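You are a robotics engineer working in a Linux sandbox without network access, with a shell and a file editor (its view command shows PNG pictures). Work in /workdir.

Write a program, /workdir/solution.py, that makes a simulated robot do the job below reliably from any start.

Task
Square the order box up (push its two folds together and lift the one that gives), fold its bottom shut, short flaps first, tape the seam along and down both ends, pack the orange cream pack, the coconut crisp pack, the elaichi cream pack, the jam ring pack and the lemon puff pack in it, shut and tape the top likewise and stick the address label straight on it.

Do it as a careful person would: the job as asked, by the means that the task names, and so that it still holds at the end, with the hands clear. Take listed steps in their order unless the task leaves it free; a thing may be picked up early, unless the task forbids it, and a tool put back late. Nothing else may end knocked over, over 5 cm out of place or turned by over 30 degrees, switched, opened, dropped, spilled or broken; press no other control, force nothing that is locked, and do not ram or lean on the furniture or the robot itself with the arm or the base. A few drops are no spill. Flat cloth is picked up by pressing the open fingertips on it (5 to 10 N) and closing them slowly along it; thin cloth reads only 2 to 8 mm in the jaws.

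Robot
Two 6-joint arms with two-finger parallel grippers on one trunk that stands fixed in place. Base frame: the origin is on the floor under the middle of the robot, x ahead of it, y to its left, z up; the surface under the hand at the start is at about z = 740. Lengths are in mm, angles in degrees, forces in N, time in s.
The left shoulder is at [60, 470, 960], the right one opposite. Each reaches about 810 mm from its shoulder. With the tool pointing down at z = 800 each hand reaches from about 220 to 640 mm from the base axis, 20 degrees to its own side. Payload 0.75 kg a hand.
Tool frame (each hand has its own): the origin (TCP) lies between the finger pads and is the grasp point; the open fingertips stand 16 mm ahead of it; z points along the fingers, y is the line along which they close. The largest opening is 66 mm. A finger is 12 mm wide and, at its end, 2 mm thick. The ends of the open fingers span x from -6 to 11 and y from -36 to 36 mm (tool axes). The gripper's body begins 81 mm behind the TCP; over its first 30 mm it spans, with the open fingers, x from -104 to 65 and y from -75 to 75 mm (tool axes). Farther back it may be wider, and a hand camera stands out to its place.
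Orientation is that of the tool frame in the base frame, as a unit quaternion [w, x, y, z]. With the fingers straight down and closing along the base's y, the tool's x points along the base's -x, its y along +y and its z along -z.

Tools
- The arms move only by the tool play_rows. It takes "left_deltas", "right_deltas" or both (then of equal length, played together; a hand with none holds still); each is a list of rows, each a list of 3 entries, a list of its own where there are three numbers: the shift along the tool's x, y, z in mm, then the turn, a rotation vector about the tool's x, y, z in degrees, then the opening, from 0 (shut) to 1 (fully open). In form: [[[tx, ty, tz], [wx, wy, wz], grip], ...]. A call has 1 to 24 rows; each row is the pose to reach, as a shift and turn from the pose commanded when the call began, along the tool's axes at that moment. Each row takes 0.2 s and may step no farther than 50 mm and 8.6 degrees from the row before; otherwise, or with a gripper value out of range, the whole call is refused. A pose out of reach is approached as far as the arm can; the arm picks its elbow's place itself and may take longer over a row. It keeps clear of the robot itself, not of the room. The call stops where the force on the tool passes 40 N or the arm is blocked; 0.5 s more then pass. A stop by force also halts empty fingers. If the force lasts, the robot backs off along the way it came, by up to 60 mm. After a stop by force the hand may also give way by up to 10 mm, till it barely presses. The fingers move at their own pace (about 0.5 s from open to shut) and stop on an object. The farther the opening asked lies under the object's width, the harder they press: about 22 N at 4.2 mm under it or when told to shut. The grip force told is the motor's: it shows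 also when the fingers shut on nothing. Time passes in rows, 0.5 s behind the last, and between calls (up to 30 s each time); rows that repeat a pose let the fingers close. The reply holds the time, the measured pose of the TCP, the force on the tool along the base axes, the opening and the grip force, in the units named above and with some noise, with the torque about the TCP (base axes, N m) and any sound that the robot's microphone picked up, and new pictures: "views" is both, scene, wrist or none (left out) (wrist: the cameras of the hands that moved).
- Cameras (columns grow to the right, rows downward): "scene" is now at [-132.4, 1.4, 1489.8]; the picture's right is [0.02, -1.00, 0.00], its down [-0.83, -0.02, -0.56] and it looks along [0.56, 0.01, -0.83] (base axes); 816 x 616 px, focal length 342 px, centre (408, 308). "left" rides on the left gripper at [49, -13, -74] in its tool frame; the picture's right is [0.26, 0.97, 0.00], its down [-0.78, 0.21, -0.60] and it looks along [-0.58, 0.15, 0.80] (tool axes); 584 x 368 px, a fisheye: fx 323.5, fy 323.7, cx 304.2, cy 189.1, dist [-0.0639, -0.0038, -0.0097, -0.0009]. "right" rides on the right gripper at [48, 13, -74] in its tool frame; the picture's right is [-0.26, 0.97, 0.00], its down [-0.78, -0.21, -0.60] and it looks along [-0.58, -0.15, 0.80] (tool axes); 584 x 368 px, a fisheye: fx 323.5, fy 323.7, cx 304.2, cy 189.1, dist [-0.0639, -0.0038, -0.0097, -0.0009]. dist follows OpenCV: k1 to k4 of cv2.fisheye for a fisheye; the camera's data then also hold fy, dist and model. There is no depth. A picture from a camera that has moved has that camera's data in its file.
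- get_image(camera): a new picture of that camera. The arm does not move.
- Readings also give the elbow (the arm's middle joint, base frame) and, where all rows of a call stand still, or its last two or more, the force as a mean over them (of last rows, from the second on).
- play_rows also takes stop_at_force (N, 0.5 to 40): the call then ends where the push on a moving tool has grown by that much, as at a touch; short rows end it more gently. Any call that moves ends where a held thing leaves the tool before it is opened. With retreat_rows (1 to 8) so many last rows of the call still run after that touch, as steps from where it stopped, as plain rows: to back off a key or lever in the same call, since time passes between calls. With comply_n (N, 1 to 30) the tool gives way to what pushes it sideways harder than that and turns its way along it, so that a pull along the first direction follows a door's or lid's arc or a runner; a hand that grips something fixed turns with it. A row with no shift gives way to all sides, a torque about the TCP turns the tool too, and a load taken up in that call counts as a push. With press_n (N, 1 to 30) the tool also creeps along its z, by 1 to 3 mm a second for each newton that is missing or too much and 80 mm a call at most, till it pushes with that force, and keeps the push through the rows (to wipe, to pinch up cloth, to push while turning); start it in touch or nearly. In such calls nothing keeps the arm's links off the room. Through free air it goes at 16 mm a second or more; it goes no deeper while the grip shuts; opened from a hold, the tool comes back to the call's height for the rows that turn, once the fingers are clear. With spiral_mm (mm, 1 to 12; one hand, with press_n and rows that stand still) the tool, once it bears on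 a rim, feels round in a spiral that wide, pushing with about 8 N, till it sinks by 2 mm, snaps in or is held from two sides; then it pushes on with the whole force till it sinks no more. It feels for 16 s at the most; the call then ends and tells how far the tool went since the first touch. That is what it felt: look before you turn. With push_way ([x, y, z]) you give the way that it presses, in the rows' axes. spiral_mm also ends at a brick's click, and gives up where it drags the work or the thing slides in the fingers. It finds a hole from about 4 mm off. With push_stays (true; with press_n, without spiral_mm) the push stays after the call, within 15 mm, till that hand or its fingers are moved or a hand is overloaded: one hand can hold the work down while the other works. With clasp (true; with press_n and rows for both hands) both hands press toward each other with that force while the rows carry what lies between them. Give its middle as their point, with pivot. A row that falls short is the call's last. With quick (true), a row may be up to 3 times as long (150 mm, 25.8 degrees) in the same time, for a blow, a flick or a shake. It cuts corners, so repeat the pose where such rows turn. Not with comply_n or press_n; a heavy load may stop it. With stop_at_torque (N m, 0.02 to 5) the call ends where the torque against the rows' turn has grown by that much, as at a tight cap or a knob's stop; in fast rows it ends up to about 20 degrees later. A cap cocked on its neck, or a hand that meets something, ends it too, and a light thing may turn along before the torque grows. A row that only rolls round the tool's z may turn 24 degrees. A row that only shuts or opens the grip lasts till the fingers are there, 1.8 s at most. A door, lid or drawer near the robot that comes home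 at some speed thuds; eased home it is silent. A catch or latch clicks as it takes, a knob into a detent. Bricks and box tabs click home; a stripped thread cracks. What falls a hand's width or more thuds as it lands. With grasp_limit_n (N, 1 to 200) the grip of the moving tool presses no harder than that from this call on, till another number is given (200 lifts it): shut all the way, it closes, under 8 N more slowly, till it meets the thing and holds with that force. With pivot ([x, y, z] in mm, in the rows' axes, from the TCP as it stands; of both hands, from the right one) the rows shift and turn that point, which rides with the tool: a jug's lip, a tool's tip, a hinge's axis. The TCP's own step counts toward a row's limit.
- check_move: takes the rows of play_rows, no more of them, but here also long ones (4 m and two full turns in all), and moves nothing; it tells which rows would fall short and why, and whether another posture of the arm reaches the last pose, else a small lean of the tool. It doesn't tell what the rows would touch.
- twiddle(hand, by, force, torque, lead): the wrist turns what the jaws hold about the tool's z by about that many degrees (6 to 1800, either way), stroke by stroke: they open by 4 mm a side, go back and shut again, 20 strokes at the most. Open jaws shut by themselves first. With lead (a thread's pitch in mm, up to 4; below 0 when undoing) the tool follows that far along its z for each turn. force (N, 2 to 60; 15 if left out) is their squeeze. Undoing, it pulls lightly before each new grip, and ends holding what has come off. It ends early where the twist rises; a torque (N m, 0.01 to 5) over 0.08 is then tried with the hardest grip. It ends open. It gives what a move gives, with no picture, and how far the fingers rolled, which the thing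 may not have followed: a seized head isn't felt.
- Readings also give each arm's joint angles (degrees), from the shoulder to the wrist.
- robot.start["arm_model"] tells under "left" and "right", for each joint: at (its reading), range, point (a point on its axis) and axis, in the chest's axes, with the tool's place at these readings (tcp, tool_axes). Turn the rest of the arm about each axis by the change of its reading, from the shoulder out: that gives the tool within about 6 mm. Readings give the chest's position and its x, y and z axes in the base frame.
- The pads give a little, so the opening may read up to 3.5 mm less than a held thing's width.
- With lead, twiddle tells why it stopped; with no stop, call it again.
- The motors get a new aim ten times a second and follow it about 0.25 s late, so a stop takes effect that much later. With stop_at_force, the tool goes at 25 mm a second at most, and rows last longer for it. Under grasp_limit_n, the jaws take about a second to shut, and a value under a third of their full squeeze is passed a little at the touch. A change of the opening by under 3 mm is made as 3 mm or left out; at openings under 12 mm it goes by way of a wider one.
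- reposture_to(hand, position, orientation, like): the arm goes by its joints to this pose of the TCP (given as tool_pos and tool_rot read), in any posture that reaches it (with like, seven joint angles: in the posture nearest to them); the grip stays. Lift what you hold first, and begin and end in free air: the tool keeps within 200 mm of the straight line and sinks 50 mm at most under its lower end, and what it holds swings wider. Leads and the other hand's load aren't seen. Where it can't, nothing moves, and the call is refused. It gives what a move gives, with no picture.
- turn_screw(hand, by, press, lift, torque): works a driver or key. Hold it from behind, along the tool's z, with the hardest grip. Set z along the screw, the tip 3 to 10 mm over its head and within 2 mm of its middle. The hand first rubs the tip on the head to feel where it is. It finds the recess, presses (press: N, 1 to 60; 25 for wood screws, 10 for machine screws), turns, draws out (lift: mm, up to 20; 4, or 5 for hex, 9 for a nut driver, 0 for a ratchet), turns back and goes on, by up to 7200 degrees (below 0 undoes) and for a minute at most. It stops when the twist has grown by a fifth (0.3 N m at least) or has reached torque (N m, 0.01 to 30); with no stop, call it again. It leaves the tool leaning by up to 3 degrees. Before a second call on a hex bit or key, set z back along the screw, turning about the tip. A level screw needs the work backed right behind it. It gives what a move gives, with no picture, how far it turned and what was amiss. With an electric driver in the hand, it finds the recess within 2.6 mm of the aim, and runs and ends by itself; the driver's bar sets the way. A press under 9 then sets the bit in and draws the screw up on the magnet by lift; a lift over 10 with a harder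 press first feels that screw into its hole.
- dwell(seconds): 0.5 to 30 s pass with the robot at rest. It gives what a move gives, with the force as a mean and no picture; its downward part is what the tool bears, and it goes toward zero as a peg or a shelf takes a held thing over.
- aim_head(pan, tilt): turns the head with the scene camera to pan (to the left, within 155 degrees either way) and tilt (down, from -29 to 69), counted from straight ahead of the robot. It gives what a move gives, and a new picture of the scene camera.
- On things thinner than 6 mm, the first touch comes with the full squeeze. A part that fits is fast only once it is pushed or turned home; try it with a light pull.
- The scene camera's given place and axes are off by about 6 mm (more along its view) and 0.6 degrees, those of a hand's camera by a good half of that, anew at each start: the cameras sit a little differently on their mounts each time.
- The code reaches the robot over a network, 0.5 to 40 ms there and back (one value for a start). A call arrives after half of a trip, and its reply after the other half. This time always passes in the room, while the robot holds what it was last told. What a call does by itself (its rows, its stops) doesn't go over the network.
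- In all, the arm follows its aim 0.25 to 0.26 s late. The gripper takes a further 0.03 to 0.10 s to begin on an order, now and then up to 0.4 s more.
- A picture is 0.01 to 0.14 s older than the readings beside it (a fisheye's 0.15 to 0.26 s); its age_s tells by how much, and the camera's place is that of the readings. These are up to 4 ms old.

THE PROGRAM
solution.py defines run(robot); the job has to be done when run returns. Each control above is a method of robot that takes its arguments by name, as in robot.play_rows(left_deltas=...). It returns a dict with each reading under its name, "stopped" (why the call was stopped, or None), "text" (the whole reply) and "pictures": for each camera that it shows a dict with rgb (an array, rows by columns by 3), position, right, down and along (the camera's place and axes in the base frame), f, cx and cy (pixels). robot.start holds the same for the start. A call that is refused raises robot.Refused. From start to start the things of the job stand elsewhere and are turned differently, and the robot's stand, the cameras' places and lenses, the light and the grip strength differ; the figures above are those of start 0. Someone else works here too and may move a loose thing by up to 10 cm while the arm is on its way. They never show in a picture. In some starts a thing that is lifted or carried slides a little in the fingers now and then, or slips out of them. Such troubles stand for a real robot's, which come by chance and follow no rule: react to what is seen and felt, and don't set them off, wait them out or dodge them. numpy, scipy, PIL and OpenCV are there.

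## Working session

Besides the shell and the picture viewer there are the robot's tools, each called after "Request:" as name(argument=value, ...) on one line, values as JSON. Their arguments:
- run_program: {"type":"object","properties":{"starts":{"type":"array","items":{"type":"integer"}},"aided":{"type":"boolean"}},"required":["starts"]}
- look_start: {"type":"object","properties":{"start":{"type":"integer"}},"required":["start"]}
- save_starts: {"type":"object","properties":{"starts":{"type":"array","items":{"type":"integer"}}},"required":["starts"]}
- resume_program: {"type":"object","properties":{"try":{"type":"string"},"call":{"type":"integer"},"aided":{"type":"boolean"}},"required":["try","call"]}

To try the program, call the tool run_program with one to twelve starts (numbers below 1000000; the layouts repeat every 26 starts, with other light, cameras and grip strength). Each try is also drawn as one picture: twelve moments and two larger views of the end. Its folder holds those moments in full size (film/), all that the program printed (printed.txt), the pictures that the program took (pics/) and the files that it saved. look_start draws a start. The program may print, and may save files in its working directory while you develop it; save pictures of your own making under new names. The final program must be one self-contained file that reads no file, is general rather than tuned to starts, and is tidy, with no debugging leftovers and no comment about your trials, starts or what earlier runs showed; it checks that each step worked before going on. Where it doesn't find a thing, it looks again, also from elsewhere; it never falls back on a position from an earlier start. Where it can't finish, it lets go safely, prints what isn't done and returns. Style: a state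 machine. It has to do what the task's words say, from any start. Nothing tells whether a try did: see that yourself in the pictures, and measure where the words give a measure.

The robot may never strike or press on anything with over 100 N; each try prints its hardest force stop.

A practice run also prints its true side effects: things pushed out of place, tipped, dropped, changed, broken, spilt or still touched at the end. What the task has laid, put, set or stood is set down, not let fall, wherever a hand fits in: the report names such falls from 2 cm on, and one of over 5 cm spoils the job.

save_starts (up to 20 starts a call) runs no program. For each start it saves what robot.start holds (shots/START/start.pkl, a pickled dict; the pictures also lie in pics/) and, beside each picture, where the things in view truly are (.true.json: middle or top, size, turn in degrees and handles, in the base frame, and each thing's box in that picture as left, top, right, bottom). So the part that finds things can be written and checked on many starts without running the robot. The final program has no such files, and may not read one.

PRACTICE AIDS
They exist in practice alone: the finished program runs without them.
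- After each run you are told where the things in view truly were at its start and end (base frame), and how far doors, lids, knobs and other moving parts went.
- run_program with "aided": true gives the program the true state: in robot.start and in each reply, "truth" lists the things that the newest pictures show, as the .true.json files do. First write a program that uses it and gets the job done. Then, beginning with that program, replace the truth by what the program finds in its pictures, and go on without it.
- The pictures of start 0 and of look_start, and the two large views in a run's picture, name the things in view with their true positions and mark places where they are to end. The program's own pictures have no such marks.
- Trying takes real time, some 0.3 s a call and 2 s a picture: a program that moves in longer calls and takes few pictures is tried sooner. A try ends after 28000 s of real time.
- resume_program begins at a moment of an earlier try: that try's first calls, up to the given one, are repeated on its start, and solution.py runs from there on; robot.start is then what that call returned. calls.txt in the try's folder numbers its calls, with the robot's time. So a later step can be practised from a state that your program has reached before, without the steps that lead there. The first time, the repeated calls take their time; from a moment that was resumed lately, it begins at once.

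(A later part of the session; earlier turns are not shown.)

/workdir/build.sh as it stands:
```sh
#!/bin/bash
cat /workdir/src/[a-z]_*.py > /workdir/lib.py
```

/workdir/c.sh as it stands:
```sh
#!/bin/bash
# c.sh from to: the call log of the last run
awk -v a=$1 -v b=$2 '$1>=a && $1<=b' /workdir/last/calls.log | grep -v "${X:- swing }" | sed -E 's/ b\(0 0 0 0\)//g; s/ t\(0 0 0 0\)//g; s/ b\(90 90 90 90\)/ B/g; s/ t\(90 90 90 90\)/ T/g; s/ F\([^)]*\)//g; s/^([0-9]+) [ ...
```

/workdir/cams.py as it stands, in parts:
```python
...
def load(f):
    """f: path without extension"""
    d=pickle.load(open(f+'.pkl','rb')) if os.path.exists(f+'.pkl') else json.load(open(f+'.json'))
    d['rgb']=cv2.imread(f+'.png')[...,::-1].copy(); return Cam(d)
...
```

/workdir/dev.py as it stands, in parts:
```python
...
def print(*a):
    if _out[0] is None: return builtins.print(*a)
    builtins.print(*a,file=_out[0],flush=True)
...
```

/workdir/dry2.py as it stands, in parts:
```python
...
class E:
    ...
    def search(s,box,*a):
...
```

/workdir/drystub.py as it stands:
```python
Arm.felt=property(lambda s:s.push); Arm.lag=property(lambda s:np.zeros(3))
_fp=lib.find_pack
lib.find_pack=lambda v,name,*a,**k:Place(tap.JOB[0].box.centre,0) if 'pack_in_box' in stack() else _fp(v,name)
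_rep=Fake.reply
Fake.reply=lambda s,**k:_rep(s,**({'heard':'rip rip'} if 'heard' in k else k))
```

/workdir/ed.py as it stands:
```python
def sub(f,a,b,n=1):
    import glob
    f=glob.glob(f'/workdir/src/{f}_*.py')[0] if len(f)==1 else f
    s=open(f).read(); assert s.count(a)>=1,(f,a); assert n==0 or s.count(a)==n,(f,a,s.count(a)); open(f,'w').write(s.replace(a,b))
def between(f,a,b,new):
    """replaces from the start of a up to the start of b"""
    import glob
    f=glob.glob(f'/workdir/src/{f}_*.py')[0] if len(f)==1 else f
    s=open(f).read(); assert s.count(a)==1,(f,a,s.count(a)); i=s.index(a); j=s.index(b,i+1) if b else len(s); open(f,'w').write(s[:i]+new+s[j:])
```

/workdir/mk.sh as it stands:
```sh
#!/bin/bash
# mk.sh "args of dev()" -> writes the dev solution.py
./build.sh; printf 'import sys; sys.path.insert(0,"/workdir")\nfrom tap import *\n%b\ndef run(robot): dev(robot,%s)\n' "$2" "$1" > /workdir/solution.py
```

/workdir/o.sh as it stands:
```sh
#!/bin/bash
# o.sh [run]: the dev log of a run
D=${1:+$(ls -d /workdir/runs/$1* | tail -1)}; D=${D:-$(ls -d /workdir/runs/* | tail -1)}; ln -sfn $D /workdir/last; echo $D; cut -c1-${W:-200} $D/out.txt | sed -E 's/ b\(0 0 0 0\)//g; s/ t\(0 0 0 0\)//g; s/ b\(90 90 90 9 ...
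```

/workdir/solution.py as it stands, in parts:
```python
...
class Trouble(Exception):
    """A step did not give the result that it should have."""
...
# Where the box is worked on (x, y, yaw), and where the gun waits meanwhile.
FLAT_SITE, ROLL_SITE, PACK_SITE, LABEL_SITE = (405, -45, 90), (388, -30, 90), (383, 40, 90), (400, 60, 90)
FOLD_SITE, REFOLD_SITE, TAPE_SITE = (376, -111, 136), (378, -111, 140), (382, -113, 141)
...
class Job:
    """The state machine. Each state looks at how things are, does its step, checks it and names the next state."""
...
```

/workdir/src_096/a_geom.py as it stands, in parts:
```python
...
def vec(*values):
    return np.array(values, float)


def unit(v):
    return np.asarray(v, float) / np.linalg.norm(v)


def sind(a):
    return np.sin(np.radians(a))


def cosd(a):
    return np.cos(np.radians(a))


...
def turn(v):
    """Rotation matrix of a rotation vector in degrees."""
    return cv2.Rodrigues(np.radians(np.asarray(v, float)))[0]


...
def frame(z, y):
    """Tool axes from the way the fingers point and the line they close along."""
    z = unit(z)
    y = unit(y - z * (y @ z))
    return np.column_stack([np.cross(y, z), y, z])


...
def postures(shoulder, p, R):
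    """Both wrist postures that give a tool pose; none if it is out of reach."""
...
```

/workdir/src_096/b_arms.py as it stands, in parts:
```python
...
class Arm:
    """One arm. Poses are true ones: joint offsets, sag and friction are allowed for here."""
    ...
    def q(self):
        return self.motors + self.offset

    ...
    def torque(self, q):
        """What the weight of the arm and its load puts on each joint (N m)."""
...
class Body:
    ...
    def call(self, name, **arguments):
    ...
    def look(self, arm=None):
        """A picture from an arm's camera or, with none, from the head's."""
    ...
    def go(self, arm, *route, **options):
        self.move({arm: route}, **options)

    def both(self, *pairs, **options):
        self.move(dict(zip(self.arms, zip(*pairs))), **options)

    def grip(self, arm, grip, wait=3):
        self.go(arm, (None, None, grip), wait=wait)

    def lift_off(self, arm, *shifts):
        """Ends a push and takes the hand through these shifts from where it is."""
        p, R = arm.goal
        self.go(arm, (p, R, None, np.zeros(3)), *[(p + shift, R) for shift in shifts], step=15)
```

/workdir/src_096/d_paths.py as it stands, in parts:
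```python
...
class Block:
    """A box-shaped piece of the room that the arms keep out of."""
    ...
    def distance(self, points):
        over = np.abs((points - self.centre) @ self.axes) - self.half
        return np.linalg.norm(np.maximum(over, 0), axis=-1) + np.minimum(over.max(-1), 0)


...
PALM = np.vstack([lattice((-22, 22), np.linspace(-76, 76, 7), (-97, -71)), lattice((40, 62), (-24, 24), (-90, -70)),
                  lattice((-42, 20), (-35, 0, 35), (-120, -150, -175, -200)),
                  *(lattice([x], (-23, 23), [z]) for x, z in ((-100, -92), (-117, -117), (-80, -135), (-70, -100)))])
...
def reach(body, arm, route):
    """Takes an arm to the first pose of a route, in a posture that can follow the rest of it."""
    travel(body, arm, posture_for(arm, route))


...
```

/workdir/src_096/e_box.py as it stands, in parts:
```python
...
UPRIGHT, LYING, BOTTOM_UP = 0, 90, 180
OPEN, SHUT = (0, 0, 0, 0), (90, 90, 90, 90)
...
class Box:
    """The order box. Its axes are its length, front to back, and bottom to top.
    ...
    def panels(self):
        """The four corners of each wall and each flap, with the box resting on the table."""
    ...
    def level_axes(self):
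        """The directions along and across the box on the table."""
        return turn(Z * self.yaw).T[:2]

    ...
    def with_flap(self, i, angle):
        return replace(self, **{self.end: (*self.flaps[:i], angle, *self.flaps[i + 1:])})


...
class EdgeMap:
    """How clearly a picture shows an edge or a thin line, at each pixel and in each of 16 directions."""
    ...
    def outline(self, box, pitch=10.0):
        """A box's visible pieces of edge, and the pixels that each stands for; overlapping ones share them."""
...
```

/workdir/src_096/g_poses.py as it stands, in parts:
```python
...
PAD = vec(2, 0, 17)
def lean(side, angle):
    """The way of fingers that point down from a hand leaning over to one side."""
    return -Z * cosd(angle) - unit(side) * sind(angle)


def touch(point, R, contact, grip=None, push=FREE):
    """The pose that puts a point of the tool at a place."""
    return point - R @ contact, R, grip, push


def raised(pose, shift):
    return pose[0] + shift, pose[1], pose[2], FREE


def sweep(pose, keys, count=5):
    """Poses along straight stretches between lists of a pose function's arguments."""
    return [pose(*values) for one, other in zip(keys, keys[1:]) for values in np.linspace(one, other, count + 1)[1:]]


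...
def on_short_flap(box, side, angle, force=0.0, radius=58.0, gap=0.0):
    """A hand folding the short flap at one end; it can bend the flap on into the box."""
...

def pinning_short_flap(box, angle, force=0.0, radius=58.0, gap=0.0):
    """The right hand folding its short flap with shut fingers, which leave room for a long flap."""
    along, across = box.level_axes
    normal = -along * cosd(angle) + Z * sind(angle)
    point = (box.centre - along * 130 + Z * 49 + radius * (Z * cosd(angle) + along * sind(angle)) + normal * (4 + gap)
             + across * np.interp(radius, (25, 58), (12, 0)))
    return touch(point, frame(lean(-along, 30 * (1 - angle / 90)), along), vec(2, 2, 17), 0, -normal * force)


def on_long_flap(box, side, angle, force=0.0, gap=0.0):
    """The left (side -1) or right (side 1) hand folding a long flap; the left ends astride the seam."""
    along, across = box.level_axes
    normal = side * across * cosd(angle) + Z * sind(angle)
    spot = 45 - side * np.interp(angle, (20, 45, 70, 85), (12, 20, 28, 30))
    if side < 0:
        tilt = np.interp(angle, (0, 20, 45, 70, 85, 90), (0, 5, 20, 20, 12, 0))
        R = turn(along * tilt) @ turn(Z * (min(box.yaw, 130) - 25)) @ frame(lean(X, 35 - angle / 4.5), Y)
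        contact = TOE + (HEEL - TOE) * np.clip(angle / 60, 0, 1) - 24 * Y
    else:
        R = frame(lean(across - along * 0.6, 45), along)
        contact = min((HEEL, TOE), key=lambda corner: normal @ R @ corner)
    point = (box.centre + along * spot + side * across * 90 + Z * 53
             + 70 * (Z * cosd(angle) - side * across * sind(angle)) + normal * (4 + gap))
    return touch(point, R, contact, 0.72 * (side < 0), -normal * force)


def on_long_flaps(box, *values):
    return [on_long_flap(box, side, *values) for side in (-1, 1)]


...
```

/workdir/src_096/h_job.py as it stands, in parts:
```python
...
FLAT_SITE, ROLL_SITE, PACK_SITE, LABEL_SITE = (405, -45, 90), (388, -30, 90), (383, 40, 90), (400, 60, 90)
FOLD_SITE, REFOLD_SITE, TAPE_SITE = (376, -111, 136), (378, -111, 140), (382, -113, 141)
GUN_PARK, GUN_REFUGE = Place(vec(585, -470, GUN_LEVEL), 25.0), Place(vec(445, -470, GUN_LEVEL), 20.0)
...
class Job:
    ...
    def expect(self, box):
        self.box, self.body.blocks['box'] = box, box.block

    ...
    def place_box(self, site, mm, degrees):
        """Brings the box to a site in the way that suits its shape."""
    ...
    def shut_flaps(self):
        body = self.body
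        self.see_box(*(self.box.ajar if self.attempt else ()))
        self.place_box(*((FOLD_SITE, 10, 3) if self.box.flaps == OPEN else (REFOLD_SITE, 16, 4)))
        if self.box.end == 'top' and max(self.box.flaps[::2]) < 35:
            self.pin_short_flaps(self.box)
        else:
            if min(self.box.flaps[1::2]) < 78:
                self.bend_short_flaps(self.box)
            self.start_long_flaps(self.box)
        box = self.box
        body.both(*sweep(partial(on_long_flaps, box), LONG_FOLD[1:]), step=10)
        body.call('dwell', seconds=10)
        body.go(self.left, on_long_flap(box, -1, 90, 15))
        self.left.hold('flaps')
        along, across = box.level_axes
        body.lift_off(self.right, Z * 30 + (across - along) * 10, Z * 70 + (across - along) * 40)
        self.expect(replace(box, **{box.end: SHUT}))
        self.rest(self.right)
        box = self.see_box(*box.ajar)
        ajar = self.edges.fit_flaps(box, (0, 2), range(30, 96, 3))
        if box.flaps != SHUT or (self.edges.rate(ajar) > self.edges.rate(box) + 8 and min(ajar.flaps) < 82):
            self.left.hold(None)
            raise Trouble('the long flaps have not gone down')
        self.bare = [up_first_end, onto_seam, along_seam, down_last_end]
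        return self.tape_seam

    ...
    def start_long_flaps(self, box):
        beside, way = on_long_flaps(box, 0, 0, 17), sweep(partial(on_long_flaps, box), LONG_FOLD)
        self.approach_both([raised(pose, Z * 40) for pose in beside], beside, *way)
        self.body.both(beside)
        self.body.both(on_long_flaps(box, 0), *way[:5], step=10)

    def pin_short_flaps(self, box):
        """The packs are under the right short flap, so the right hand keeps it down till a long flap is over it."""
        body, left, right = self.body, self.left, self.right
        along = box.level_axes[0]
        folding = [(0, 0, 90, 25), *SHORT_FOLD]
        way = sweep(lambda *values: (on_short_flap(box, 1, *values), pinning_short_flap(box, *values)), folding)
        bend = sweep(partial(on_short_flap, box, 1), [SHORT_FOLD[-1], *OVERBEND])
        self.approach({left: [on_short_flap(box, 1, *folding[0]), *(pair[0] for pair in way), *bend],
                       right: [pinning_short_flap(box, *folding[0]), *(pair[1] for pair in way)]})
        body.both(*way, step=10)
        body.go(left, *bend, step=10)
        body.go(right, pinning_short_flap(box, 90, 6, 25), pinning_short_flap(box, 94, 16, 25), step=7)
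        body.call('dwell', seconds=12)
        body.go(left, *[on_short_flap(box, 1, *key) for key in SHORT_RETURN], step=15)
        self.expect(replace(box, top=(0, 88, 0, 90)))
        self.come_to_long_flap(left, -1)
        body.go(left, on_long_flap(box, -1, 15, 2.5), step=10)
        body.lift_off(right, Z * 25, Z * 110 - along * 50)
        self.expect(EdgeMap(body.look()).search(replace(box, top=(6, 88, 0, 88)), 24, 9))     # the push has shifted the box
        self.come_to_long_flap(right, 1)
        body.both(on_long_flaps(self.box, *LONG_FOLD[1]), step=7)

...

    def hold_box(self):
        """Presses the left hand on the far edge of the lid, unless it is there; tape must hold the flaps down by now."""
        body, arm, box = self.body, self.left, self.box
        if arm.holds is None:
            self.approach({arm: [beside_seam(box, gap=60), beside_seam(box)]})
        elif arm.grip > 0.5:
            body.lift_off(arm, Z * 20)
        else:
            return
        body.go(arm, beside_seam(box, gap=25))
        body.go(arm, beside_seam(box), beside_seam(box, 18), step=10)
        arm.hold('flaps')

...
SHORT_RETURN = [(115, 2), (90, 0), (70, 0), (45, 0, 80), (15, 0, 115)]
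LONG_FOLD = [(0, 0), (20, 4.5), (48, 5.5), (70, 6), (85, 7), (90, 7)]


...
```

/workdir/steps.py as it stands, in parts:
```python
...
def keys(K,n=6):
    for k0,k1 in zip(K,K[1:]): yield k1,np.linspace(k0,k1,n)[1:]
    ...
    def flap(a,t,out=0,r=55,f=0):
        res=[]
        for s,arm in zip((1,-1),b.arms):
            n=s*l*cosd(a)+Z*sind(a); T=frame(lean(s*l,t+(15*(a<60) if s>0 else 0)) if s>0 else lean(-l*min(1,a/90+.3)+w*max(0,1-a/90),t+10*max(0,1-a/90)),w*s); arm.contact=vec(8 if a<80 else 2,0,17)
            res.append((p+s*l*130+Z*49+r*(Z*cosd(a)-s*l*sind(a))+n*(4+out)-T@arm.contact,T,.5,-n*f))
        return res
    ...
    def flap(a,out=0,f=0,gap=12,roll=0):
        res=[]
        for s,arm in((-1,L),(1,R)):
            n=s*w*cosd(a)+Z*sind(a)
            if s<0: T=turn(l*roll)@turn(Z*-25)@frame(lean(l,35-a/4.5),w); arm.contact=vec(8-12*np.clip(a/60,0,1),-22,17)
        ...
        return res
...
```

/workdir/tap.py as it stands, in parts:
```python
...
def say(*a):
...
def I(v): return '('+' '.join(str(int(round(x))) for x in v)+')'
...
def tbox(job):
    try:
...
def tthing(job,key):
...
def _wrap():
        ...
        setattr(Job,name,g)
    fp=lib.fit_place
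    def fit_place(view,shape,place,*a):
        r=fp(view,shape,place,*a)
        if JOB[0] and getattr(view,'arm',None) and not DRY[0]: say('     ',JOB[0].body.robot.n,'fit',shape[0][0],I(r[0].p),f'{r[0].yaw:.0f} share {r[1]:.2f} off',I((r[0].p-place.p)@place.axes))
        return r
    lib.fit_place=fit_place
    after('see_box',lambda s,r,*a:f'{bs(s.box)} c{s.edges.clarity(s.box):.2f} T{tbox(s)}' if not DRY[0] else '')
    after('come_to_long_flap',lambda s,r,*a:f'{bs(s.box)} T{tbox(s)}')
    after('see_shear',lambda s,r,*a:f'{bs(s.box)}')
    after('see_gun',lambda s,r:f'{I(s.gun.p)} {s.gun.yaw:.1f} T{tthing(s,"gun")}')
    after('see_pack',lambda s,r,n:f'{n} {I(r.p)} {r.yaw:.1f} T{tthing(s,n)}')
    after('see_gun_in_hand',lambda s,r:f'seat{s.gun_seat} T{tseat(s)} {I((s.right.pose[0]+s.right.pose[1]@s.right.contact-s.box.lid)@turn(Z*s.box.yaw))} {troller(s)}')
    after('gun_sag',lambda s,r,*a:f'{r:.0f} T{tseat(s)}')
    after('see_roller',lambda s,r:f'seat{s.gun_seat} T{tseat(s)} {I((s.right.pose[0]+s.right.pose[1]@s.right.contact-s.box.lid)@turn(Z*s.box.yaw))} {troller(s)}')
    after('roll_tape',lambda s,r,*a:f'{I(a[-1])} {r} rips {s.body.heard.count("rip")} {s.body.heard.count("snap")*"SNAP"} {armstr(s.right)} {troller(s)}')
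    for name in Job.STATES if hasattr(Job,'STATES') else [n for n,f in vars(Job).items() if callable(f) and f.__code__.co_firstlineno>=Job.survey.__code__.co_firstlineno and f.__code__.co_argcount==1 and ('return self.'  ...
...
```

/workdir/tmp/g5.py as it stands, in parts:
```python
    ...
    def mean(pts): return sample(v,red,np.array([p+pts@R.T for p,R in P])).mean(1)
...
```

```bash
cd /workdir && cat > tmp/pinchq.py <<'E'
import sys; sys.path.insert(0,'/workdir')
from tap import *
sh=vec(60,470,960)
for yaw in (132,136,140):
  box=Box(378,-111,yaw,UPRIGHT,90,SHUT,(0,88,0,90)); along,across=box.level_axes
  print('box yaw',yaw,'plain',[I(q) for a in (0,20,48,90) for q in postures(sh,*on_long_flap(box,-1,a)[:2]) if q[4]>0])
  for ln in (10,25,35):
    for tw in (0,12):
      o=[]
      for a in (0,10,20,30):
        R=turn(along*-a)@turn(Z*(yaw-tw))@frame(lean(X,ln),Y)
        pt=box.centre+along*57-across*92+Z*53+75*(Z*cosd(a)+across*sind(a))
        p=pt-R@PAD
        o+=[I(q[3:]) for q in postures(sh,p,R) if q[4]>0]
      print('  lean',ln,'tw',tw,o, 'z',np.round(R[:,2]@turn(Z*yaw),2))
E
python tmp/pinchq.py; ./o.sh 095_start12 | grep -n -A12 "shut_flaps" | tail -30
```

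```text
box yaw 132 plain ['(-51 25 87 -23 37 -141)', '(-52 28 81 -23 43 -146)', '(-51 32 79 -38 50 -140)', '(-62 41 66 -4 59 -166)']
  lean 10 tw 0 ['(1 80 174)', '(12 84 169)', '(22 89 166)', '(32 95 165)'] z [-0.2 -0.5 -0.8]
  lean 10 tw 12 ['(-1 80 -173)', '(10 84 -178)', '(20 88 179)', '(30 95 178)'] z [-0.2 -0.5 -0.9]
  lean 25 tw 0 ['(4 52 171)', '(17 56 163)', '(29 61 157)', '(39 67 152)'] z [-0.4 -0.5 -0.8]
  lean 25 tw 12 ['(-4 52 -171)', '(10 55 180)', '(23 59 173)', '(33 64 168)'] z [-0.4 -0.4 -0.8]
  lean 35 tw 0 ['(7 35 168)', '(25 39 155)', '(38 45 147)', '(49 52 142)'] z [-0.6 -0.4 -0.7]
  lean 35 tw 12 ['(-8 35 -167)', '(11 37 179)', '(27 42 168)', '(40 48 161)'] z [-0.6 -0.3 -0.8]
box yaw 136 plain ['(-51 24 89 -23 37 -141)', '(-53 27 83 -23 42 -146)', '(-52 31 81 -39 47 -139)', '(-63 41 66 -4 59 -166)']
  lean 10 tw 0 ['(2 79 169)', '(12 85 164)', '(22 92 162)'] z [-0.2 -0.5 -0.8]
  lean 10 tw 12 ['(0 79 -178)', '(10 84 177)', '(20 91 175)'] z [-0.2 -0.5 -0.9]
  lean 25 tw 0 ['(7 52 165)', '(19 57 157)', '(30 64 152)', '(39 71 149)'] z [-0.4 -0.5 -0.8]
  lean 25 tw 12 ['(-1 51 -178)', '(12 55 174)', '(24 61 167)', '(34 68 164)'] z [-0.4 -0.4 -0.8]
  lean 35 tw 0 ['(13 36 159)', '(28 42 148)', '(40 49 142)', '(48 57 140)'] z [-0.6 -0.4 -0.7]
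  lean 35 tw 12 ['(-2 34 -176)', '(16 38 170)', '(30 45 161)', '(41 52 156)'] z [-0.6 -0.3 -0.8]
box yaw 140 plain ['(-52 23 90 -23 36 -142)', '(-54 26 85 -23 41 -146)', '(-53 30 83 -40 45 -138)', '(-63 41 66 -3 59 -167)']
  lean 10 tw 0 ['(3 78 164)', '(13 85 160)', '(22 95 158)'] z [-0.2 -0.5 -0.8]
  lean 10 tw 12 ['(1 78 177)', '(11 84 172)', '(20 93 171)'] z [-0.2 -0.5 -0.9]
  lean 25 tw 0 ['(9 52 158)', '(21 59 151)', '(31 67 148)', '(39 75 147)'] z [-0.4 -0.5 -0.8]
  lean 25 tw 12 ['(2 50 176)', '(15 56 168)', '(25 64 163)', '(34 72 160)'] z [-0.4 -0.4 -0.8]
  lean 35 tw 0 ['(18 37 150)', '(31 45 142)', '(41 53 138)', '(48 61 137)'] z [-0.6 -0.4 -0.7]
  lean 35 tw 12 ['(4 33 174)', '(20 40 162)', '(32 48 155)', '(41 56 152)'] z [-0.6 -0.3 -0.8]
23:== 617 shut_flaps try0 t=956 real=1075 [383.9 36.4 yaw91.7 r0 s92 B t(0 0 1 0)]
24-    619 see_box [380.9 38.4 yaw91.4 r0 s90 B] c0.17 T[383.9 36.4 yaw91.7 r0 s92 B t(0 0 1 0)]
25-    637 see_box [373.3 -119.0 yaw137.2 r0 s90 B] c0.13 T[379.0 -120.7 yaw137.7 r0 s92 B t(0 -1 1 0)]
26-    664 come_to_long_flap [373.3 -119.0 yaw137.2 r0 s90 B t(0 88 0 90)] T[378.1 -119.9 yaw137.7 r0 s92 B t(0 88 0 94)]
27-    675 come_to_long_flap [367.0 -131.0 yaw142.2 r0 s90 B t(6 88 0 88)] T[373.6 -131.8 yaw143.1 r0 s92 B t(5 88 0 87)]
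28-    684 see_box [367.6 -131.0 yaw143.0 r0 s90 B T] c0.17 T[373.1 -131.3 yaw143.1 r0 s91 B T]
29-== 684 tape_seam try0 t=1083 real=1184 [373.1 -131.3 yaw143.1 r0 s91 B T]
30-    686 see_box [367.3 -131.2 yaw143.0 r0 s90 B T] c0.17 T[373.1 -131.3 yaw143.1 r0 s91 B T]
31-    688 find_gun (586 -469 768) 18 T?
32-      694 fit tape (588 -469 768) 19 share 0.39 off (1 -1 0)
33-    704 see_box [367.5 -131.0 yaw143.0 r0 s90 B T] c0.17 T[373.1 -131.3 yaw143.1 r0 s91 B T]
34-    704 gun_sag 4 T(34 5 0 0)tw-1
35-    714 roll_tape (-172 34 -15) True rips 2 SNAP R(577 -276 1063) push(-1 -1 1) o22 TR(-167 -3 34) box(373 -131 143)
```

```bash
cd /workdir && for s in 12 10 14; do ./o.sh 095_start$s >/dev/null; n=$(grep come_to_long_flap last/out.txt | head -1 | awk '{print $1}'); W=220 ./c.sh $((n-12)) $((n+16)); echo; done
```

```text
652 pin_short_flaps:2022 L(300 -51 816) lag(0 0 2) push(-3 2 -4) o32   [378.6 -119.9 yaw137.5 r0 s92 B t(0 145 1 88)]
653 pin_short_flaps:2023 R(436 -191 861) lag(-9 7 -2) push(4 -2 -15) o0   [378.3 -119.8 yaw137.5 r0 s92 B t(0 145 1 91)]
655 pin_short_flaps:2025 L(286 -39 967) lag(0 0 0) push(-1 2 1) o32   [378.1 -119.8 yaw137.6 r0 s92 B t(0 88 0 94)]
656 come_to_long_flap:2037 L(286 -39 967) lag(0 0 -1) push(-1 3 2) o48   [378.1 -119.8 yaw137.6 r0 s92 B t(0 88 0 94)]
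663 come_to_long_flap:2039 L(379 9 928) lag(0 -1 1) push(-1 2 1) o48   [378.1 -120.0 yaw137.7 r0 s92 B t(0 88 0 94)]
664 come_to_long_flap:2040 L(369 -2 929) lag(1 0 1) push(0 0 0) o48   [378.1 -119.9 yaw137.7 r0 s92 B t(0 88 0 94)]
665 pin_short_flaps:2028 L(353 -19 930) lag(-4 -1 0) push(0 -3 -2) o48   [373.7 -131.5 yaw143.1 r0 s92 B t(5 88 0 95)]
666 lift_off:413 R(480 -232 976) lag(-1 0 3) push(2 1 -3) o0   [373.8 -131.6 yaw143.1 r0 s92 B t(5 88 0 87)]
668 pin_short_flaps:2030 look scene
669 come_to_long_flap:2037 R(481 -232 977) lag(0 0 4) push(1 0 -3) o0   [373.6 -131.6 yaw143.1 r0 s92 B t(5 88 0 87)]
674 come_to_long_flap:2039 R(268 -213 928) lag(-2 0 1) push(4 4 -4) o0   [373.6 -131.8 yaw143.1 r0 s92 B t(5 88 0 87)]
675 come_to_long_flap:2040 R(280 -199 928) lag(0 0 1) push(-1 -2 1) o0   [373.6 -131.8 yaw143.1 r0 s92 B t(5 88 0 87)]
676 pin_short_flaps:2032 L(347 -28 929) lag(8 7 0) push(-2 -9 -4) o48 | R(296 -182 925) lag(1 -2 0) push(3 4 -1) o0   [373.6 -131.6 yaw143.1 r0 s92 B t(13 88 17 87)]
677 shut_flaps:1973 L(308 -70 867) lag(11 5 -2) push(-4 3 -4) o48 | R(339 -142 867) lag(-6 3 -2) push(0 -4 -3) o0   [373.1 -131.3 yaw143.1 r0 s91 B t(88 90 90 90)]
679 shut_flaps:1975 L(307 -70 865) lag(11 5 -4) push(-4 3 -11) o48   [373.1 -131.3 yaw143.1 r0 s91 B T]
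680 lift_off:413 R(350 -201 937) lag(-2 0 -2) push(1 1 1) o0   [373.1 -131.2 yaw143.2 r0 s91 B T]

679 pin_short_flaps:2022 L(304 -45 817) lag(1 -1 2) push(-3 4 -4) o33   [374.8 -117.2 yaw136.5 r0 s92 B t(0 145 1 90)]
680 pin_short_flaps:2023 R(437 -187 859) lag(-8 7 -4) push(2 -3 -12) o0   [374.8 -117.0 yaw136.4 r0 s92 B t(0 145 1 95)]
682 pin_short_flaps:2025 L(290 -31 968) lag(1 0 0) push(-1 1 0) o33   [374.5 -117.1 yaw136.4 r0 s92 B t(0 88 1 95)]
683 come_to_long_flap:2037 L(290 -31 968) lag(1 0 0) push(-1 2 1) o47   [374.5 -117.1 yaw136.4 r0 s92 B t(0 88 1 95)]
690 come_to_long_flap:2039 L(382 16 928) lag(-1 0 0) push(0 1 0) o47   [374.5 -117.3 yaw136.4 r0 s92 B t(0 88 1 95)]
691 come_to_long_flap:2040 L(372 4 928) lag(1 0 1) push(0 0 0) o47   [374.5 -117.3 yaw136.4 r0 s92 B t(0 88 1 95)]
692 pin_short_flaps:2028 L(359 -10 929) lag(0 1 -1) push(-1 -2 -1) o48   [371.2 -124.4 yaw139.8 r0 s92 B t(6 88 1 95)]
693 lift_off:413 R(482 -229 972) lag(1 -1 -1) push(-1 0 1) o0   [371.1 -125.1 yaw139.9 r0 s92 B t(6 88 1 87)]
695 pin_short_flaps:2030 look scene
696 come_to_long_flap:2037 R(483 -229 974) lag(1 -1 0) push(-1 0 0) o0   [371.1 -125.2 yaw139.9 r0 s92 B t(6 88 1 87)]
701 come_to_long_flap:2039 R(269 -202 928) lag(-1 -1 0) push(4 4 -3) o0   [370.5 -125.5 yaw140.2 r0 s92 B t(6 88 1 86)]
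702 come_to_long_flap:2040 R(280 -189 927) lag(-1 -1 0) push(2 3 -2) o0   [370.5 -125.5 yaw140.2 r0 s92 B t(6 88 1 86)]
703 pin_short_flaps:2032 L(354 -20 928) lag(8 6 -1) push(-3 -6 -2) o48 | R(296 -170 925) lag(0 -1 0) push(4 6 -3) o0   [370.4 -125.7 yaw140.4 r0 s92 B t(13 88 17 87)]
704 shut_flaps:1973 L(312 -59 867) lag(10 6 -3) push(-2 0 -5) o47 | R(343 -133 867) lag(-6 3 -2) push(0 -3 -4) o0   [370.2 -125.7 yaw140.4 r0 s91 B T]
706 shut_flaps:1975 L(312 -59 866) lag(10 6 -3) push(-2 0 -13) o47   [370.2 -125.7 yaw140.4 r0 s91 B T]
707 lift_off:413 R(352 -192 939) lag(-1 0 -1) push(0 0 1) o0   [370.1 -125.7 yaw140.3 r0 s91 B T]

633 pin_short_flaps:2022 L(299 -52 816) lag(0 0 1) push(-3 2 -4) o33   [372.2 -125.3 yaw137.6 r0 s92 B t(0 145 1 88)]
634 pin_short_flaps:2023 R(436 -193 860) lag(-8 6 -3) push(2 -2 -13) o0   [371.7 -124.9 yaw137.6 r0 s92 B t(0 145 1 92)]
636 pin_short_flaps:2025 L(285 -39 967) lag(1 0 -1) push(-1 1 1) o33   [371.4 -124.9 yaw137.5 r0 s92 B t(0 88 1 93)]
637 come_to_long_flap:2037 L(285 -39 967) lag(0 0 0) push(-1 2 1) o47   [371.4 -124.9 yaw137.5 r0 s92 B t(0 88 1 93)]
644 come_to_long_flap:2039 L(375 9 927) lag(-3 -1 0) push(1 0 0) o47   [371.5 -124.9 yaw137.4 r0 s92 B t(0 88 1 93)]
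645 come_to_long_flap:2040 L(366 -2 928) lag(0 0 0) push(0 1 0) o47   [371.5 -124.9 yaw137.4 r0 s92 B t(0 88 1 93)]
646 pin_short_flaps:2028 L(350 -21 928) lag(-5 -2 -1) push(-1 0 0) o48   [366.4 -136.5 yaw143.1 r0 s92 B t(5 88 1 94)]
647 lift_off:413 R(481 -233 971) lag(1 0 -3) push(-2 -1 3) o0   [366.2 -136.6 yaw143.2 r0 s92 B t(5 88 1 87)]
649 pin_short_flaps:2030 look scene
650 come_to_long_flap:2037 R(482 -233 973) lag(1 0 -1) push(-2 -1 2) o0   [366.3 -136.6 yaw143.2 r0 s92 B t(5 88 1 86)]
655 come_to_long_flap:2039 R(270 -215 928) lag(0 0 0) push(1 1 -1) o0   [366.1 -136.6 yaw143.2 r0 s92 B t(5 88 1 86)]
656 come_to_long_flap:2040 R(281 -201 928) lag(1 0 1) push(-1 0 -1) o0   [366.1 -136.6 yaw143.2 r0 s92 B t(5 88 1 86)]
657 pin_short_flaps:2032 L(346 -28 928) lag(8 7 -1) push(-3 -7 -2) o48 | R(294 -182 923) lag(0 -1 -1) push(2 4 -1) o0   [366.2 -136.6 yaw143.2 r0 s92 B t(11 88 18 86)]
658 shut_flaps:1973 L(306 -70 866) lag(11 6 -3) push(-3 1 -4) o48 | R(338 -142 867) lag(-7 3 -3) push(1 -3 -4) o0   [365.4 -136.1 yaw143.3 r0 s91 B T]
660 shut_flaps:1975 L(306 -70 866) lag(11 6 -4) push(-3 2 -12) o48   [365.4 -136.1 yaw143.3 r0 s91 B T]
661 lift_off:413 R(350 -202 936) lag(-2 0 -3) push(0 -1 3) o0   [365.4 -136.1 yaw143.3 r0 s91 B T]
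```

```bash
cd /workdir && cat > tmp/pinq.py <<'E'
import sys; sys.path.insert(0,'/workdir')
from tap import *
st=pickle.load(open('shots/2/start.pkl','rb'))
L,R_=Arm('left',st),Arm('right',st); L.grip=.72; R_.grip=0
def pin(box,ln,tw,radius=30,ac=35):
    along,across=box.level_axes
    point=box.centre-along*130+Z*53+radius*along+across*ac
    return touch(point,turn(Z*tw)@frame(lean(-along,ln),along),vec(2,2,17),0)
def lf(box,angle,spot,gap=0):
    p,R,g,f=on_long_flap(box,-1,angle,0,gap); std=45+np.interp(angle,(20,45,70,85),(12,20,28,30))
    return p+box.level_axes[0]*(spot-std),R
def dist(box,pts,rad,idx):
    o=[]
    for i in idx:
        c=box.panels[i]; e1,e2=c[1]-c[0],c[3]-c[0]; A=np.column_stack([unit(e1),unit(e2),unit(np.cross(e1,e2))])
        o.append((Block(c.mean(0),(np.linalg.norm(e1),np.linalg.norm(e2),4),A).distance(pts)-rad).min())
    return o
def dense(arm,q):
    pts,rad=outline(arm,q); n=(rad==0).sum(); f=pts[len(PALM):n]
    ex=[(f[i]*t+f[j]*(1-t)) for k in (0,10) for i,j in ((k,k+2),(k+1,k+3),(k+2,k+4),(k+3,k+5),(k+4,k+6),(k+5,k+7)) for t in (.33,.66)]
    return np.vstack([pts,ex]),np.r_[rad,np.zeros(len(ex))]
for site in ((376,-111,136),(378,-111,140)):
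  box=Box(*site,UPRIGHT,90,SHUT,(0,88,0,90))
  for ln in (0,20,30,40,50):
    for tw in (0,-20):
      qs=postures(R_.shoulder,*pin(box,ln,tw)[:2])
      if not qs: continue
      q=max(qs,key=joint_room); P,r=dense(R_,q)
      o=[]
      for a,sp in ((0,-50),(20,-50),(40,-10),(60,60)):
        ql=[x for x in postures(L.shoulder,*lf(box,a,sp)) if x[4]>0]
        if not ql: o.append(None); continue
        PL,rl=dense(L,ql[0]); o.append((round((cdist(P,PL)-r[:,None]-rl).min()),round(dist(box.with_flap(0,a),P,r,[5])[0])))
      print(site[2],ln,tw,I(q),'tq%.1f'%R_.torque(q)[1],'back flap %.0f'%dist(box,P,r,[9])[0],o)
  for a,sp in ((0,-50),(20,-50),(30,-40),(40,-20),(50,20),(60,60)):
    print(a,sp,[(I(x),round(L.torque(x)[1],1)) for x in postures(L.shoulder,*lf(box,a,sp)) if x[4]>0])
E
python tmp/pinq.py
```

```text
136 0 0 (36 26 91 0 63 -10) tq6.6 back flap 1 [(53, 29), (34, 23), (42, 38), (93, 24)]
136 0 -20 (36 26 92 0 62 10) tq6.6 back flap 6 [(43, 28), (21, 23), (49, 27), (89, 19)]
136 20 0 (27 30 87 20 71 -27) tq6.9 back flap 1 [(79, 30), (58, 24), (80, 38), (120, 25)]
136 20 -20 (26 26 94 23 62 -11) tq6.6 back flap 0 [(77, 45), (60, 33), (85, 40), (123, 26)]
136 30 0 (23 34 84 28 77 -33) tq7.1 back flap 1 [(93, 28), (75, 20), (99, 38), (135, 25)]
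136 30 -20 (22 28 95 34 64 -21) tq6.6 back flap 6 [(96, 59), (80, 45), (104, 44), (141, 29)]
136 40 0 (20 38 81 36 83 -38) tq7.3 back flap 9 [(108, 34), (91, 27), (115, 38), (152, 25)]
136 40 -20 (18 31 95 43 68 -30) tq6.7 back flap 6 [(115, 73), (99, 59), (122, 48), (160, 31)]
136 50 0 (17 43 77 42 90 -41) tq7.5 back flap 23 [(120, 46), (106, 40), (121, 39), (167, 23)]
136 50 -20 (15 35 94 52 74 -37) tq6.8 back flap 6 [(128, 88), (113, 74), (127, 54), (169, 34)]
0 -50 [('(-50 47 48 -18 53 -148)', np.float64(8.7))]
20 -50 [('(-51 53 36 -18 62 -153)', np.float64(8.9))]
30 -40 [('(-51 52 39 -24 62 -152)', np.float64(8.9))]
40 -20 [('(-51 48 49 -30 59 -149)', np.float64(8.6))]
50 20 [('(-52 40 65 -35 53 -144)', np.float64(8.1))]
60 60 [('(-53 34 76 -35 50 -143)', np.float64(7.6))]
140 0 0 (36 28 89 0 64 -14) tq6.8 back flap 1 [(53, 29), (32, 23), (45, 38), (93, 24)]
140 0 -20 (35 28 89 0 64 5) tq6.8 back flap 6 [(47, 28), (25, 23), (48, 27), (89, 19)]
140 20 0 (27 33 82 19 74 -30) tq7.1 back flap 1 [(82, 30), (62, 24), (83, 38), (120, 25)]
140 20 -20 (26 29 90 22 64 -14) tq6.8 back flap 0 [(81, 45), (64, 33), (85, 40), (124, 26)]
140 30 0 (23 37 79 27 80 -35) tq7.3 back flap 1 [(96, 28), (78, 20), (100, 38), (135, 25)]
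140 30 -20 (22 31 90 32 68 -23) tq6.8 back flap 6 [(100, 59), (83, 45), (104, 44), (141, 29)]
140 40 0 (20 42 74 34 87 -39) tq7.5 back flap 9 [(111, 34), (95, 27), (115, 38), (152, 25)]
140 40 -20 (18 34 89 41 72 -30) tq6.9 back flap 6 [(118, 73), (102, 59), (122, 48), (160, 31)]
140 50 0 (18 47 70 41 94 -41) tq7.7 back flap 23 [(123, 46), (109, 40), (121, 39), (167, 23)]
140 50 -20 (15 38 88 49 78 -37) tq7.1 back flap 6 [(131, 88), (116, 74), (127, 54), (170, 34)]
0 -50 [('(-49 45 52 -18 52 -147)', np.float64(8.6))]
20 -50 [('(-51 51 40 -19 60 -152)', np.float64(8.8))]
30 -40 [('(-51 50 44 -24 59 -151)', np.float64(8.8))]
40 -20 [('(-51 46 52 -31 56 -147)', np.float64(8.5))]
50 20 [('(-52 39 67 -36 51 -143)', np.float64(8.0))]
60 60 [('(-54 33 78 -36 47 -142)', np.float64(7.5))]
```

```bash
cd /workdir && cat >> tmp/pinq.py <<'E'
print('----')
box=Box(378,-111,138,UPRIGHT,90,SHUT,(0,88,0,90)); al,ac=box.level_axes
for a in (45,50,55,60,65,70,80):
    q=[x for x in postures(L.shoulder,*on_long_flap(box,-1,a)[:2]) if x[4]>0][0]; P,r=dense(L,q)
    f=P[len(PALM):len(PALM)+20]; rel=(f[[0,1,10,11]]-box.centre-Z*53)@np.array([al,ac,Z]).T
    print(a,[I(x) for x in rel],[round(dist(box.with_flap(2,b),P,r,[9])[0]) for b in range(10,a+1,5)])
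E
python tmp/pinq.py | sed -n '/----/,$p'
```

```text
----
45 ['(94 -6 65)', '(85 -2 71)', '(67 -45 50)', '(58 -41 57)'] [77, 69, 62, 54, 47, 40, 34, 30]
50 ['(95 -1 61)', '(85 3 68)', '(68 -40 47)', '(59 -36 53)'] [72, 65, 57, 50, 42, 36, 29, 24, 21]
55 ['(96 3 57)', '(86 7 63)', '(69 -36 43)', '(59 -32 49)'] [68, 60, 53, 45, 38, 31, 25, 19, 15, 15]
60 ['(96 7 52)', '(87 11 59)', '(69 -32 38)', '(60 -28 44)'] [65, 57, 49, 41, 34, 27, 21, 15, 10, 9, 9]
65 ['(98 10 47)', '(89 14 53)', '(71 -29 33)', '(62 -25 39)'] [62, 54, 46, 39, 31, 24, 18, 12, 7, 3, 3, 7]
70 ['(100 13 42)', '(90 17 48)', '(73 -26 27)', '(63 -22 33)'] [59, 51, 44, 36, 29, 22, 15, 10, 5, 1, 1, 2, 10]
80 ['(101 18 26)', '(91 23 31)', '(74 -22 16)', '(64 -17 21)'] [49, 42, 34, 27, 20, 13, 7, 4, 0, 0, 0, -2, -1, 4, 11]
```

```bash
cd /workdir && cat > tmp/e1.py <<'E'
import sys; sys.path.insert(0,'/workdir')
from ed import *
between('g','def pinning_short_flap','def on_long_flap(','''def pinning_short_flap(box, angle, force=0.0, radius=58.0, gap=0.0):
    """The right hand folding its short flap with shut fingers, which leave room for the front flap."""
    along, across = box.level_axes
    normal = -along * cosd(angle) + Z * sind(angle)
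    point = (box.centre - along * 130 + Z * 49 + radius * (Z * cosd(angle) + along * sind(angle)) + normal * (4 + gap)
             + across * 25 * angle / 90)
    return touch(point, frame(lean(-along, 30 + angle / 9), along), vec(2, 0, 17), 0, -normal * force)


''')
sub('g','def on_long_flap(box, side, angle, force=0.0, gap=0.0):','def on_long_flap(box, side, angle, force=0.0, shift=0.0, gap=0.0):')
sub('g','spot = 45 - side * np.interp','spot = 45 + shift - side * np.interp')
sub('h','''        self.place_box(*((FOLD_SITE, 10, 3) if self.box.flaps == OPEN else (REFOLD_SITE, 16, 4)))
''','''        self.place_box(*((FOLD_SITES[self.box.end], 10, 3) if self.box.flaps == OPEN else (FOLD_SITES['top'], 16, 4)))
''')
sub('h','''FOLD_SITE, REFOLD_SITE, TAPE_SITE = (376, -111, 136), (378, -111, 140), (382, -113, 141)''','''FOLD_SITES, TAPE_SITE = {'bottom': (376, -111, 136), 'top': (378, -111, 139)}, (382, -113, 141)''')
sub('h','''        body.both(*sweep(partial(on_long_flaps, box), LONG_FOLD[1:]), step=10)''','''        body.both(*sweep(partial(on_long_flaps, box), LONG_FOLD[2:]), step=10)''')
sub('h','''        beside, way = on_long_flaps(box, 0, 0, 17), sweep''','''        beside, way = on_long_flaps(box, 0, 0, 0, 17), sweep''')
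sub('h','''        self.body.both(on_long_flaps(box, 0), *way[:5], step=10)''','''        self.body.both(on_long_flaps(box, 0), *way[:10], step=10)''')
between('h','''        body.go(right, pinning_short_flap(box, 90, 6, 25)''','''    def hold_box''','''        body.go(right, pinning_short_flap(box, 90, 6, 35), pinning_short_flap(box, 94, 16, 35), step=7)
        body.call('dwell', seconds=12)
        body.go(left, *[on_short_flap(box, 1, *key) for key in SHORT_RETURN], step=15)
        self.expect(replace(box, top=(0, 88, 0, 90)))
        self.start_long_flap(left, -1, FOLD_BY_PIN)
        body.lift_off(right, Z * 25 - along * 10, Z * 110 - along * 70)
        self.expect(EdgeMap(body.look()).search(replace(box, top=(52, 88, 0, 88)), 24, 9))     # the push may have shifted the box
        self.start_long_flap(right, 1, LONG_FOLD[:3])

    def start_long_flap(self, arm, side, keys):
        body, pose = self.body, partial(on_long_flap, self.box, side)
        beside, way = pose(*keys[0], gap=17), [pose(*keys[0]), *sweep(pose, keys)]
        body.grip(arm, beside[2], wait=1)
        reach(body, arm, [raised(beside, Z * 40), beside, *way, *sweep(pose, LONG_FOLD[2:])])
        body.go(arm, beside)
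        body.go(arm, *way, step=10)

''')
sub('h','''LONG_FOLD = [(0, 0), (20, 4.5), (48, 5.5), (70, 6), (85, 7), (90, 7)]
''','''# Angle and force for a long flap. One that is folded alone is pushed near the hand that pins the box, or the box would turn.
LONG_FOLD = [(0, 0), (20, 4.5), (50, 5.5), (70, 6), (85, 7), (90, 7)]
FOLD_BY_PIN = [(0, 0, -105), (20, 4.5, -105), (45, 5.5, -90), (55, 5.5, -45)]
''')
E
python tmp/e1.py && sed -i "s/after('come_to_long_flap'/after('start_long_flap'/" tap.py && ./build.sh && for s in "2" "3 1 1" "5 1 2" "2 1.5 7"; do Q=1 python dry2.py $s | grep -v "LOW.*\(gun\|label\|pack\|square\|survey\)"; done
```

```text
The box is packed, taped and labelled.
  !! 905 The box is packed, taped and labelled.
END 905 t=1805 real=12
LOW ('hands', 'tape_seam') (9, 'tape_seam:2114/roll_tape:1844', ['(369 10 844)', '(218 39 1108)'])
LOW ('pitch', 'tape_seam') (3, 'tape_seam:2115/glide:362/_send:330', ['(369 10 844)', '(378 -171 1109)'])
LOW ('torque', 'tape_seam') (-106, 'tape_seam:2113/lay_tape:2077/roll_tape:1844', ['(376 7 933)', '(145 127 1036)'])
The box is packed, taped and labelled.
  !! 911 The box is packed, taped and labelled.
END 911 t=1823 real=11
LOW ('pitch', 'stand_bottom_up') (4, 'ottom_up:1956/roll_box:1586/approach_both:1513/approach:1505/_send:330', ['(403 141 903)', '(569 -454 1006)'])
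LOW ('hands', 'tape_seam') (9, 'tape_seam:2114/roll_tape:1844', ['(376 15 844)', '(227 49 1109)'])
LOW ('pitch', 'tape_seam') (4, 'tape_seam:2110/glide:362/_send:330', ['(366 6 932)', '(358 -185 1178)'])
LOW ('torque', 'tape_seam') (-107, 'tape_seam:2113/lay_tape:2077/roll_tape:1844', ['(376 15 844)', '(145 130 948)'])
The box is packed, taped and labelled.
  !! 914 The box is packed, taped and labelled.
END 914 t=1833 real=11
LOW ('pitch', 'stand_bottom_up') (3, 'ottom_up:1956/roll_box:1586/approach_both:1513/approach:1505/_send:330', ['(414 129 903)', '(555 -462 995)'])
LOW ('hands', 'tape_seam') (9, 'tape_seam:2113/lay_tape:2077/roll_tape:1844', ['(371 15 933)', '(186 118 1027)'])
LOW ('pitch', 'tape_seam') (1, 'tape_seam:2110/glide:362/_send:330', ['(374 17 844)', '(392 -158 1100)'])
LOW ('torque', 'tape_seam') (-107, 'tape_seam:2113/lay_tape:2077/roll_tape:1844', ['(371 15 933)', '(138 132 1036)'])
The box is packed, taped and labelled.
  !! 993 The box is packed, taped and labelled.
END 993 t=1971 real=13
LOW ('pitch', 'stand_bottom_up') (1, 'ottom_up:1956/roll_box:1586/approach_both:1513/approach:1505/_send:330', ['(566 394 1002)', '(254 -519 1101)'])
LOW ('hands', 'tape_seam') (9, 'tape_seam:2114/roll_tape:1844', ['(369 4 843)', '(218 35 1107)'])
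LOW ('pitch', 'tape_seam') (0, 'tape_seam:2110/glide:362/_send:330', ['(364 -8 943)', '(362 -193 1178)'])
LOW ('torque', 'tape_seam') (-103, 'tape_seam:2113/lay_tape:2075/touch_last_end:2084/roll_tape:1844', ['(369 4 843)', '(135 114 974)'])
```

```bash
cd /workdir && cat runs/096_start35/printed.txt | cut -c1-250; sed -n 948,975p runs/096_start35/calls.txt | cut -c1-200; for r in runs/095_start*; do grep -h "take_gun" $r/calls.log | grep -v "swing\|look" | grep " o2[0-9]" | sed -E 's/.*(R\([^)]*\)) lag(\([^)]*\)) push(\([^)]*\)) F(\([^)]*\)).*/\2\4/' | tr '\n' ' '; echo; done
```

```text
park_gun: stopped (right hand): the held thing left the tool
pack: the jam ring pack has been moved
check_tape: stopped (right hand): the held thing left the tool
return_gun: stopped in row 1 (right hand): the force on the tool passed its limit at 40 N (the readings are from after the stop)
The box is packed, taped and labelled.
948 1452.5 s reposture_to
949 1453.5 s dwell
950 1453.6 s get_image
951 1454.8 s reposture_to
952 1455.9 s reposture_to
953 1456.7 s reposture_to
954 1457.5 s reposture_to
955 1458.3 s reposture_to
956 1459.0 s play_rows
957 1459.8 s reposture_to
958 1460.5 s reposture_to
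959 1462.0 s play_rows
960 1462.8 s reposture_to
961 1464.3 s play_rows
962 1468.7 s play_rows
963 1470.2 s reposture_to
964 1471.8 s reposture_to
965 1473.3 s reposture_to
966 1474.8 s reposture_to
967 1475.8 s dwell
968 1475.9 s get_image
969 1477.2 s play_rows
970 1478.5 s reposture_to
971 1479.8 s reposture_to
972 1481.1 s reposture_to
973 1482.5 s reposture_to
974 1483.5 s dwell
975 1483.5 s get_image
(2 0 1)(-1 0 4) (1 -1 2)(-1 0 7) (1 -1 0)(-3 0 2) (0 0 0)(-1 0 4) (0 -1 0)(2 0 4) 
(1 0 1)(-2 -1 4) (-1 -1 0)(-1 1 5) (-1 -1 0)(0 0 4) (0 -1 0)(3 -1 3) 
(0 0 0)(0 -1 4) (0 0 -1)(-1 0 2) (0 -1 0)(0 0 4) (1 -1 3)(-3 0 9) 
(-2 0 -1)(0 0 4) (2 -2 3)(-5 0 5) (2 1 3)(-6 1 8) (-1 0 -1)(-2 0 4) 
(-1 -1 0)(-2 -1 3) (1 2 3)(-3 1 8) (1 5 3)(-4 2 7) (1 2 3)(-4 1 8) 
(1 0 1)(-1 0 5) (2 -2 2)(-4 0 5) (2 -4 2)(-3 0 6) (1 0 2)(-1 0 6) 
(1 1 1)(0 1 3) (1 0 0)(-2 1 3) (0 -1 0)(-3 0 2) (0 0 0)(0 0 5) (0 0 0)(0 -1 4) 
(-1 0 0)(0 0 5) (-1 -1 -1)(0 0 5) (2 0 3)(-2 0 9) (-1 -3 0)(0 0 4) 
(1 1 1)(-2 0 3) (0 0 0)(0 -1 4) (1 -1 0)(-2 1 5) (0 0 0)(1 0 5) (0 0 1)(0 0 5) 
(2 -2 2)(-3 -2 7) (1 -2 1)(-1 0 4) (1 0 1)(-1 0 4) (0 0 0)(-1 1 6) (0 0 1)(-3 0 9) 
(1 0 1)(-3 0 3) (1 -1 1)(-1 1 1) (2 0 1)(-1 -1 1) (1 -3 1)(-2 -1 4) (1 0 1)(-3 -1 3) (1 0 1)(-4 -1 2) (0 0 0)(-2 -1 1) (1 -2 1)(-2 0 2) 
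(-1 0 0)(1 0 3) (1 -1 0)(0 0 5) 
```

```bash
cd /workdir && python - <<'E'
from ed import *
sub('h','(383, 40, 90), (400, 60, 90)','(383, 40, 90), (395, 75, 90)')
E
cat >> tap.py <<'E'
def drop_over_box(skip=()):
    """dev only: one pack of a job is let go over the open box"""
    S=int(os.getcwd().split('start')[-1]); rnd=np.random.default_rng(S+int(os.getcwd().split('/')[-1][:3])); which=[int(rnd.integers(1,6)) if S not in skip else -1]
    ap=Job.approach
    def approach(s,routes):
        ap(s,routes); arm=s.left
        if arm.holds=='pack' and len(s.packs)==which[0]:
            which[0]=-1; p,R=arm.goal; al,ac=s.box.level_axes; off=al*rnd.choice([0,0,40,80,110])+ac*rnd.uniform(-20,20)
            s.body.go(arm,(p+off,turn(Z*rnd.uniform(-20,20)*(off@al>1))@R))
            rows=[[[0,0,0],[0,0,0],v] for v in (min(1,(arm.opening+6)/66),)*3+(arm.grip,)*4]
            s.body.call('play_rows',left_deltas=rows); say('  !! DROP',s.body.robot.n,next(iter(s.packs)),I(off),tthing(s,next(iter(s.packs))),tbox(s)); raise Trouble('dropped on purpose')
    Job.approach=approach
E
./mk.sh "troubles=10" "drop_over_box(skip=(33,7,9,18))" && cat solution.py && Q=1 python dry2.py 3 1 5 | grep -v "LOW.*\(gun\|tape\|pack\|square\|survey\)"
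```

```text
import sys; sys.path.insert(0,"/workdir")
from tap import *
drop_over_box(skip=(33,7,9,18))
def run(robot): dev(robot,troubles=10)
The box is packed, taped and labelled.
  !! 935 The box is packed, taped and labelled.
END 935 t=1866 real=13
LOW ('pitch', 'stand_bottom_up') (4, 'ottom_up:1956/roll_box:1586/approach_both:1513/approach:1505/_send:330', ['(417 136 903)', '(570 -459 1006)'])
LOW ('feeder', 'take_label') (-20, 'take_label:2260', ['(254 519 1101)', '(639 -190 848)'])
```

```bash
cd /workdir && printf 'import sys; sys.path.insert(0,"/workdir")\nfrom tap import *\ndef run(robot):\n    drop_over_box(skip=(33,7,9,18))\n    dev(robot,troubles=10)\n' > solution.py && cat solution.py
```

```text
import sys; sys.path.insert(0,"/workdir")
from tap import *
def run(robot):
    drop_over_box(skip=(33,7,9,18))
    dev(robot,troubles=10)
```

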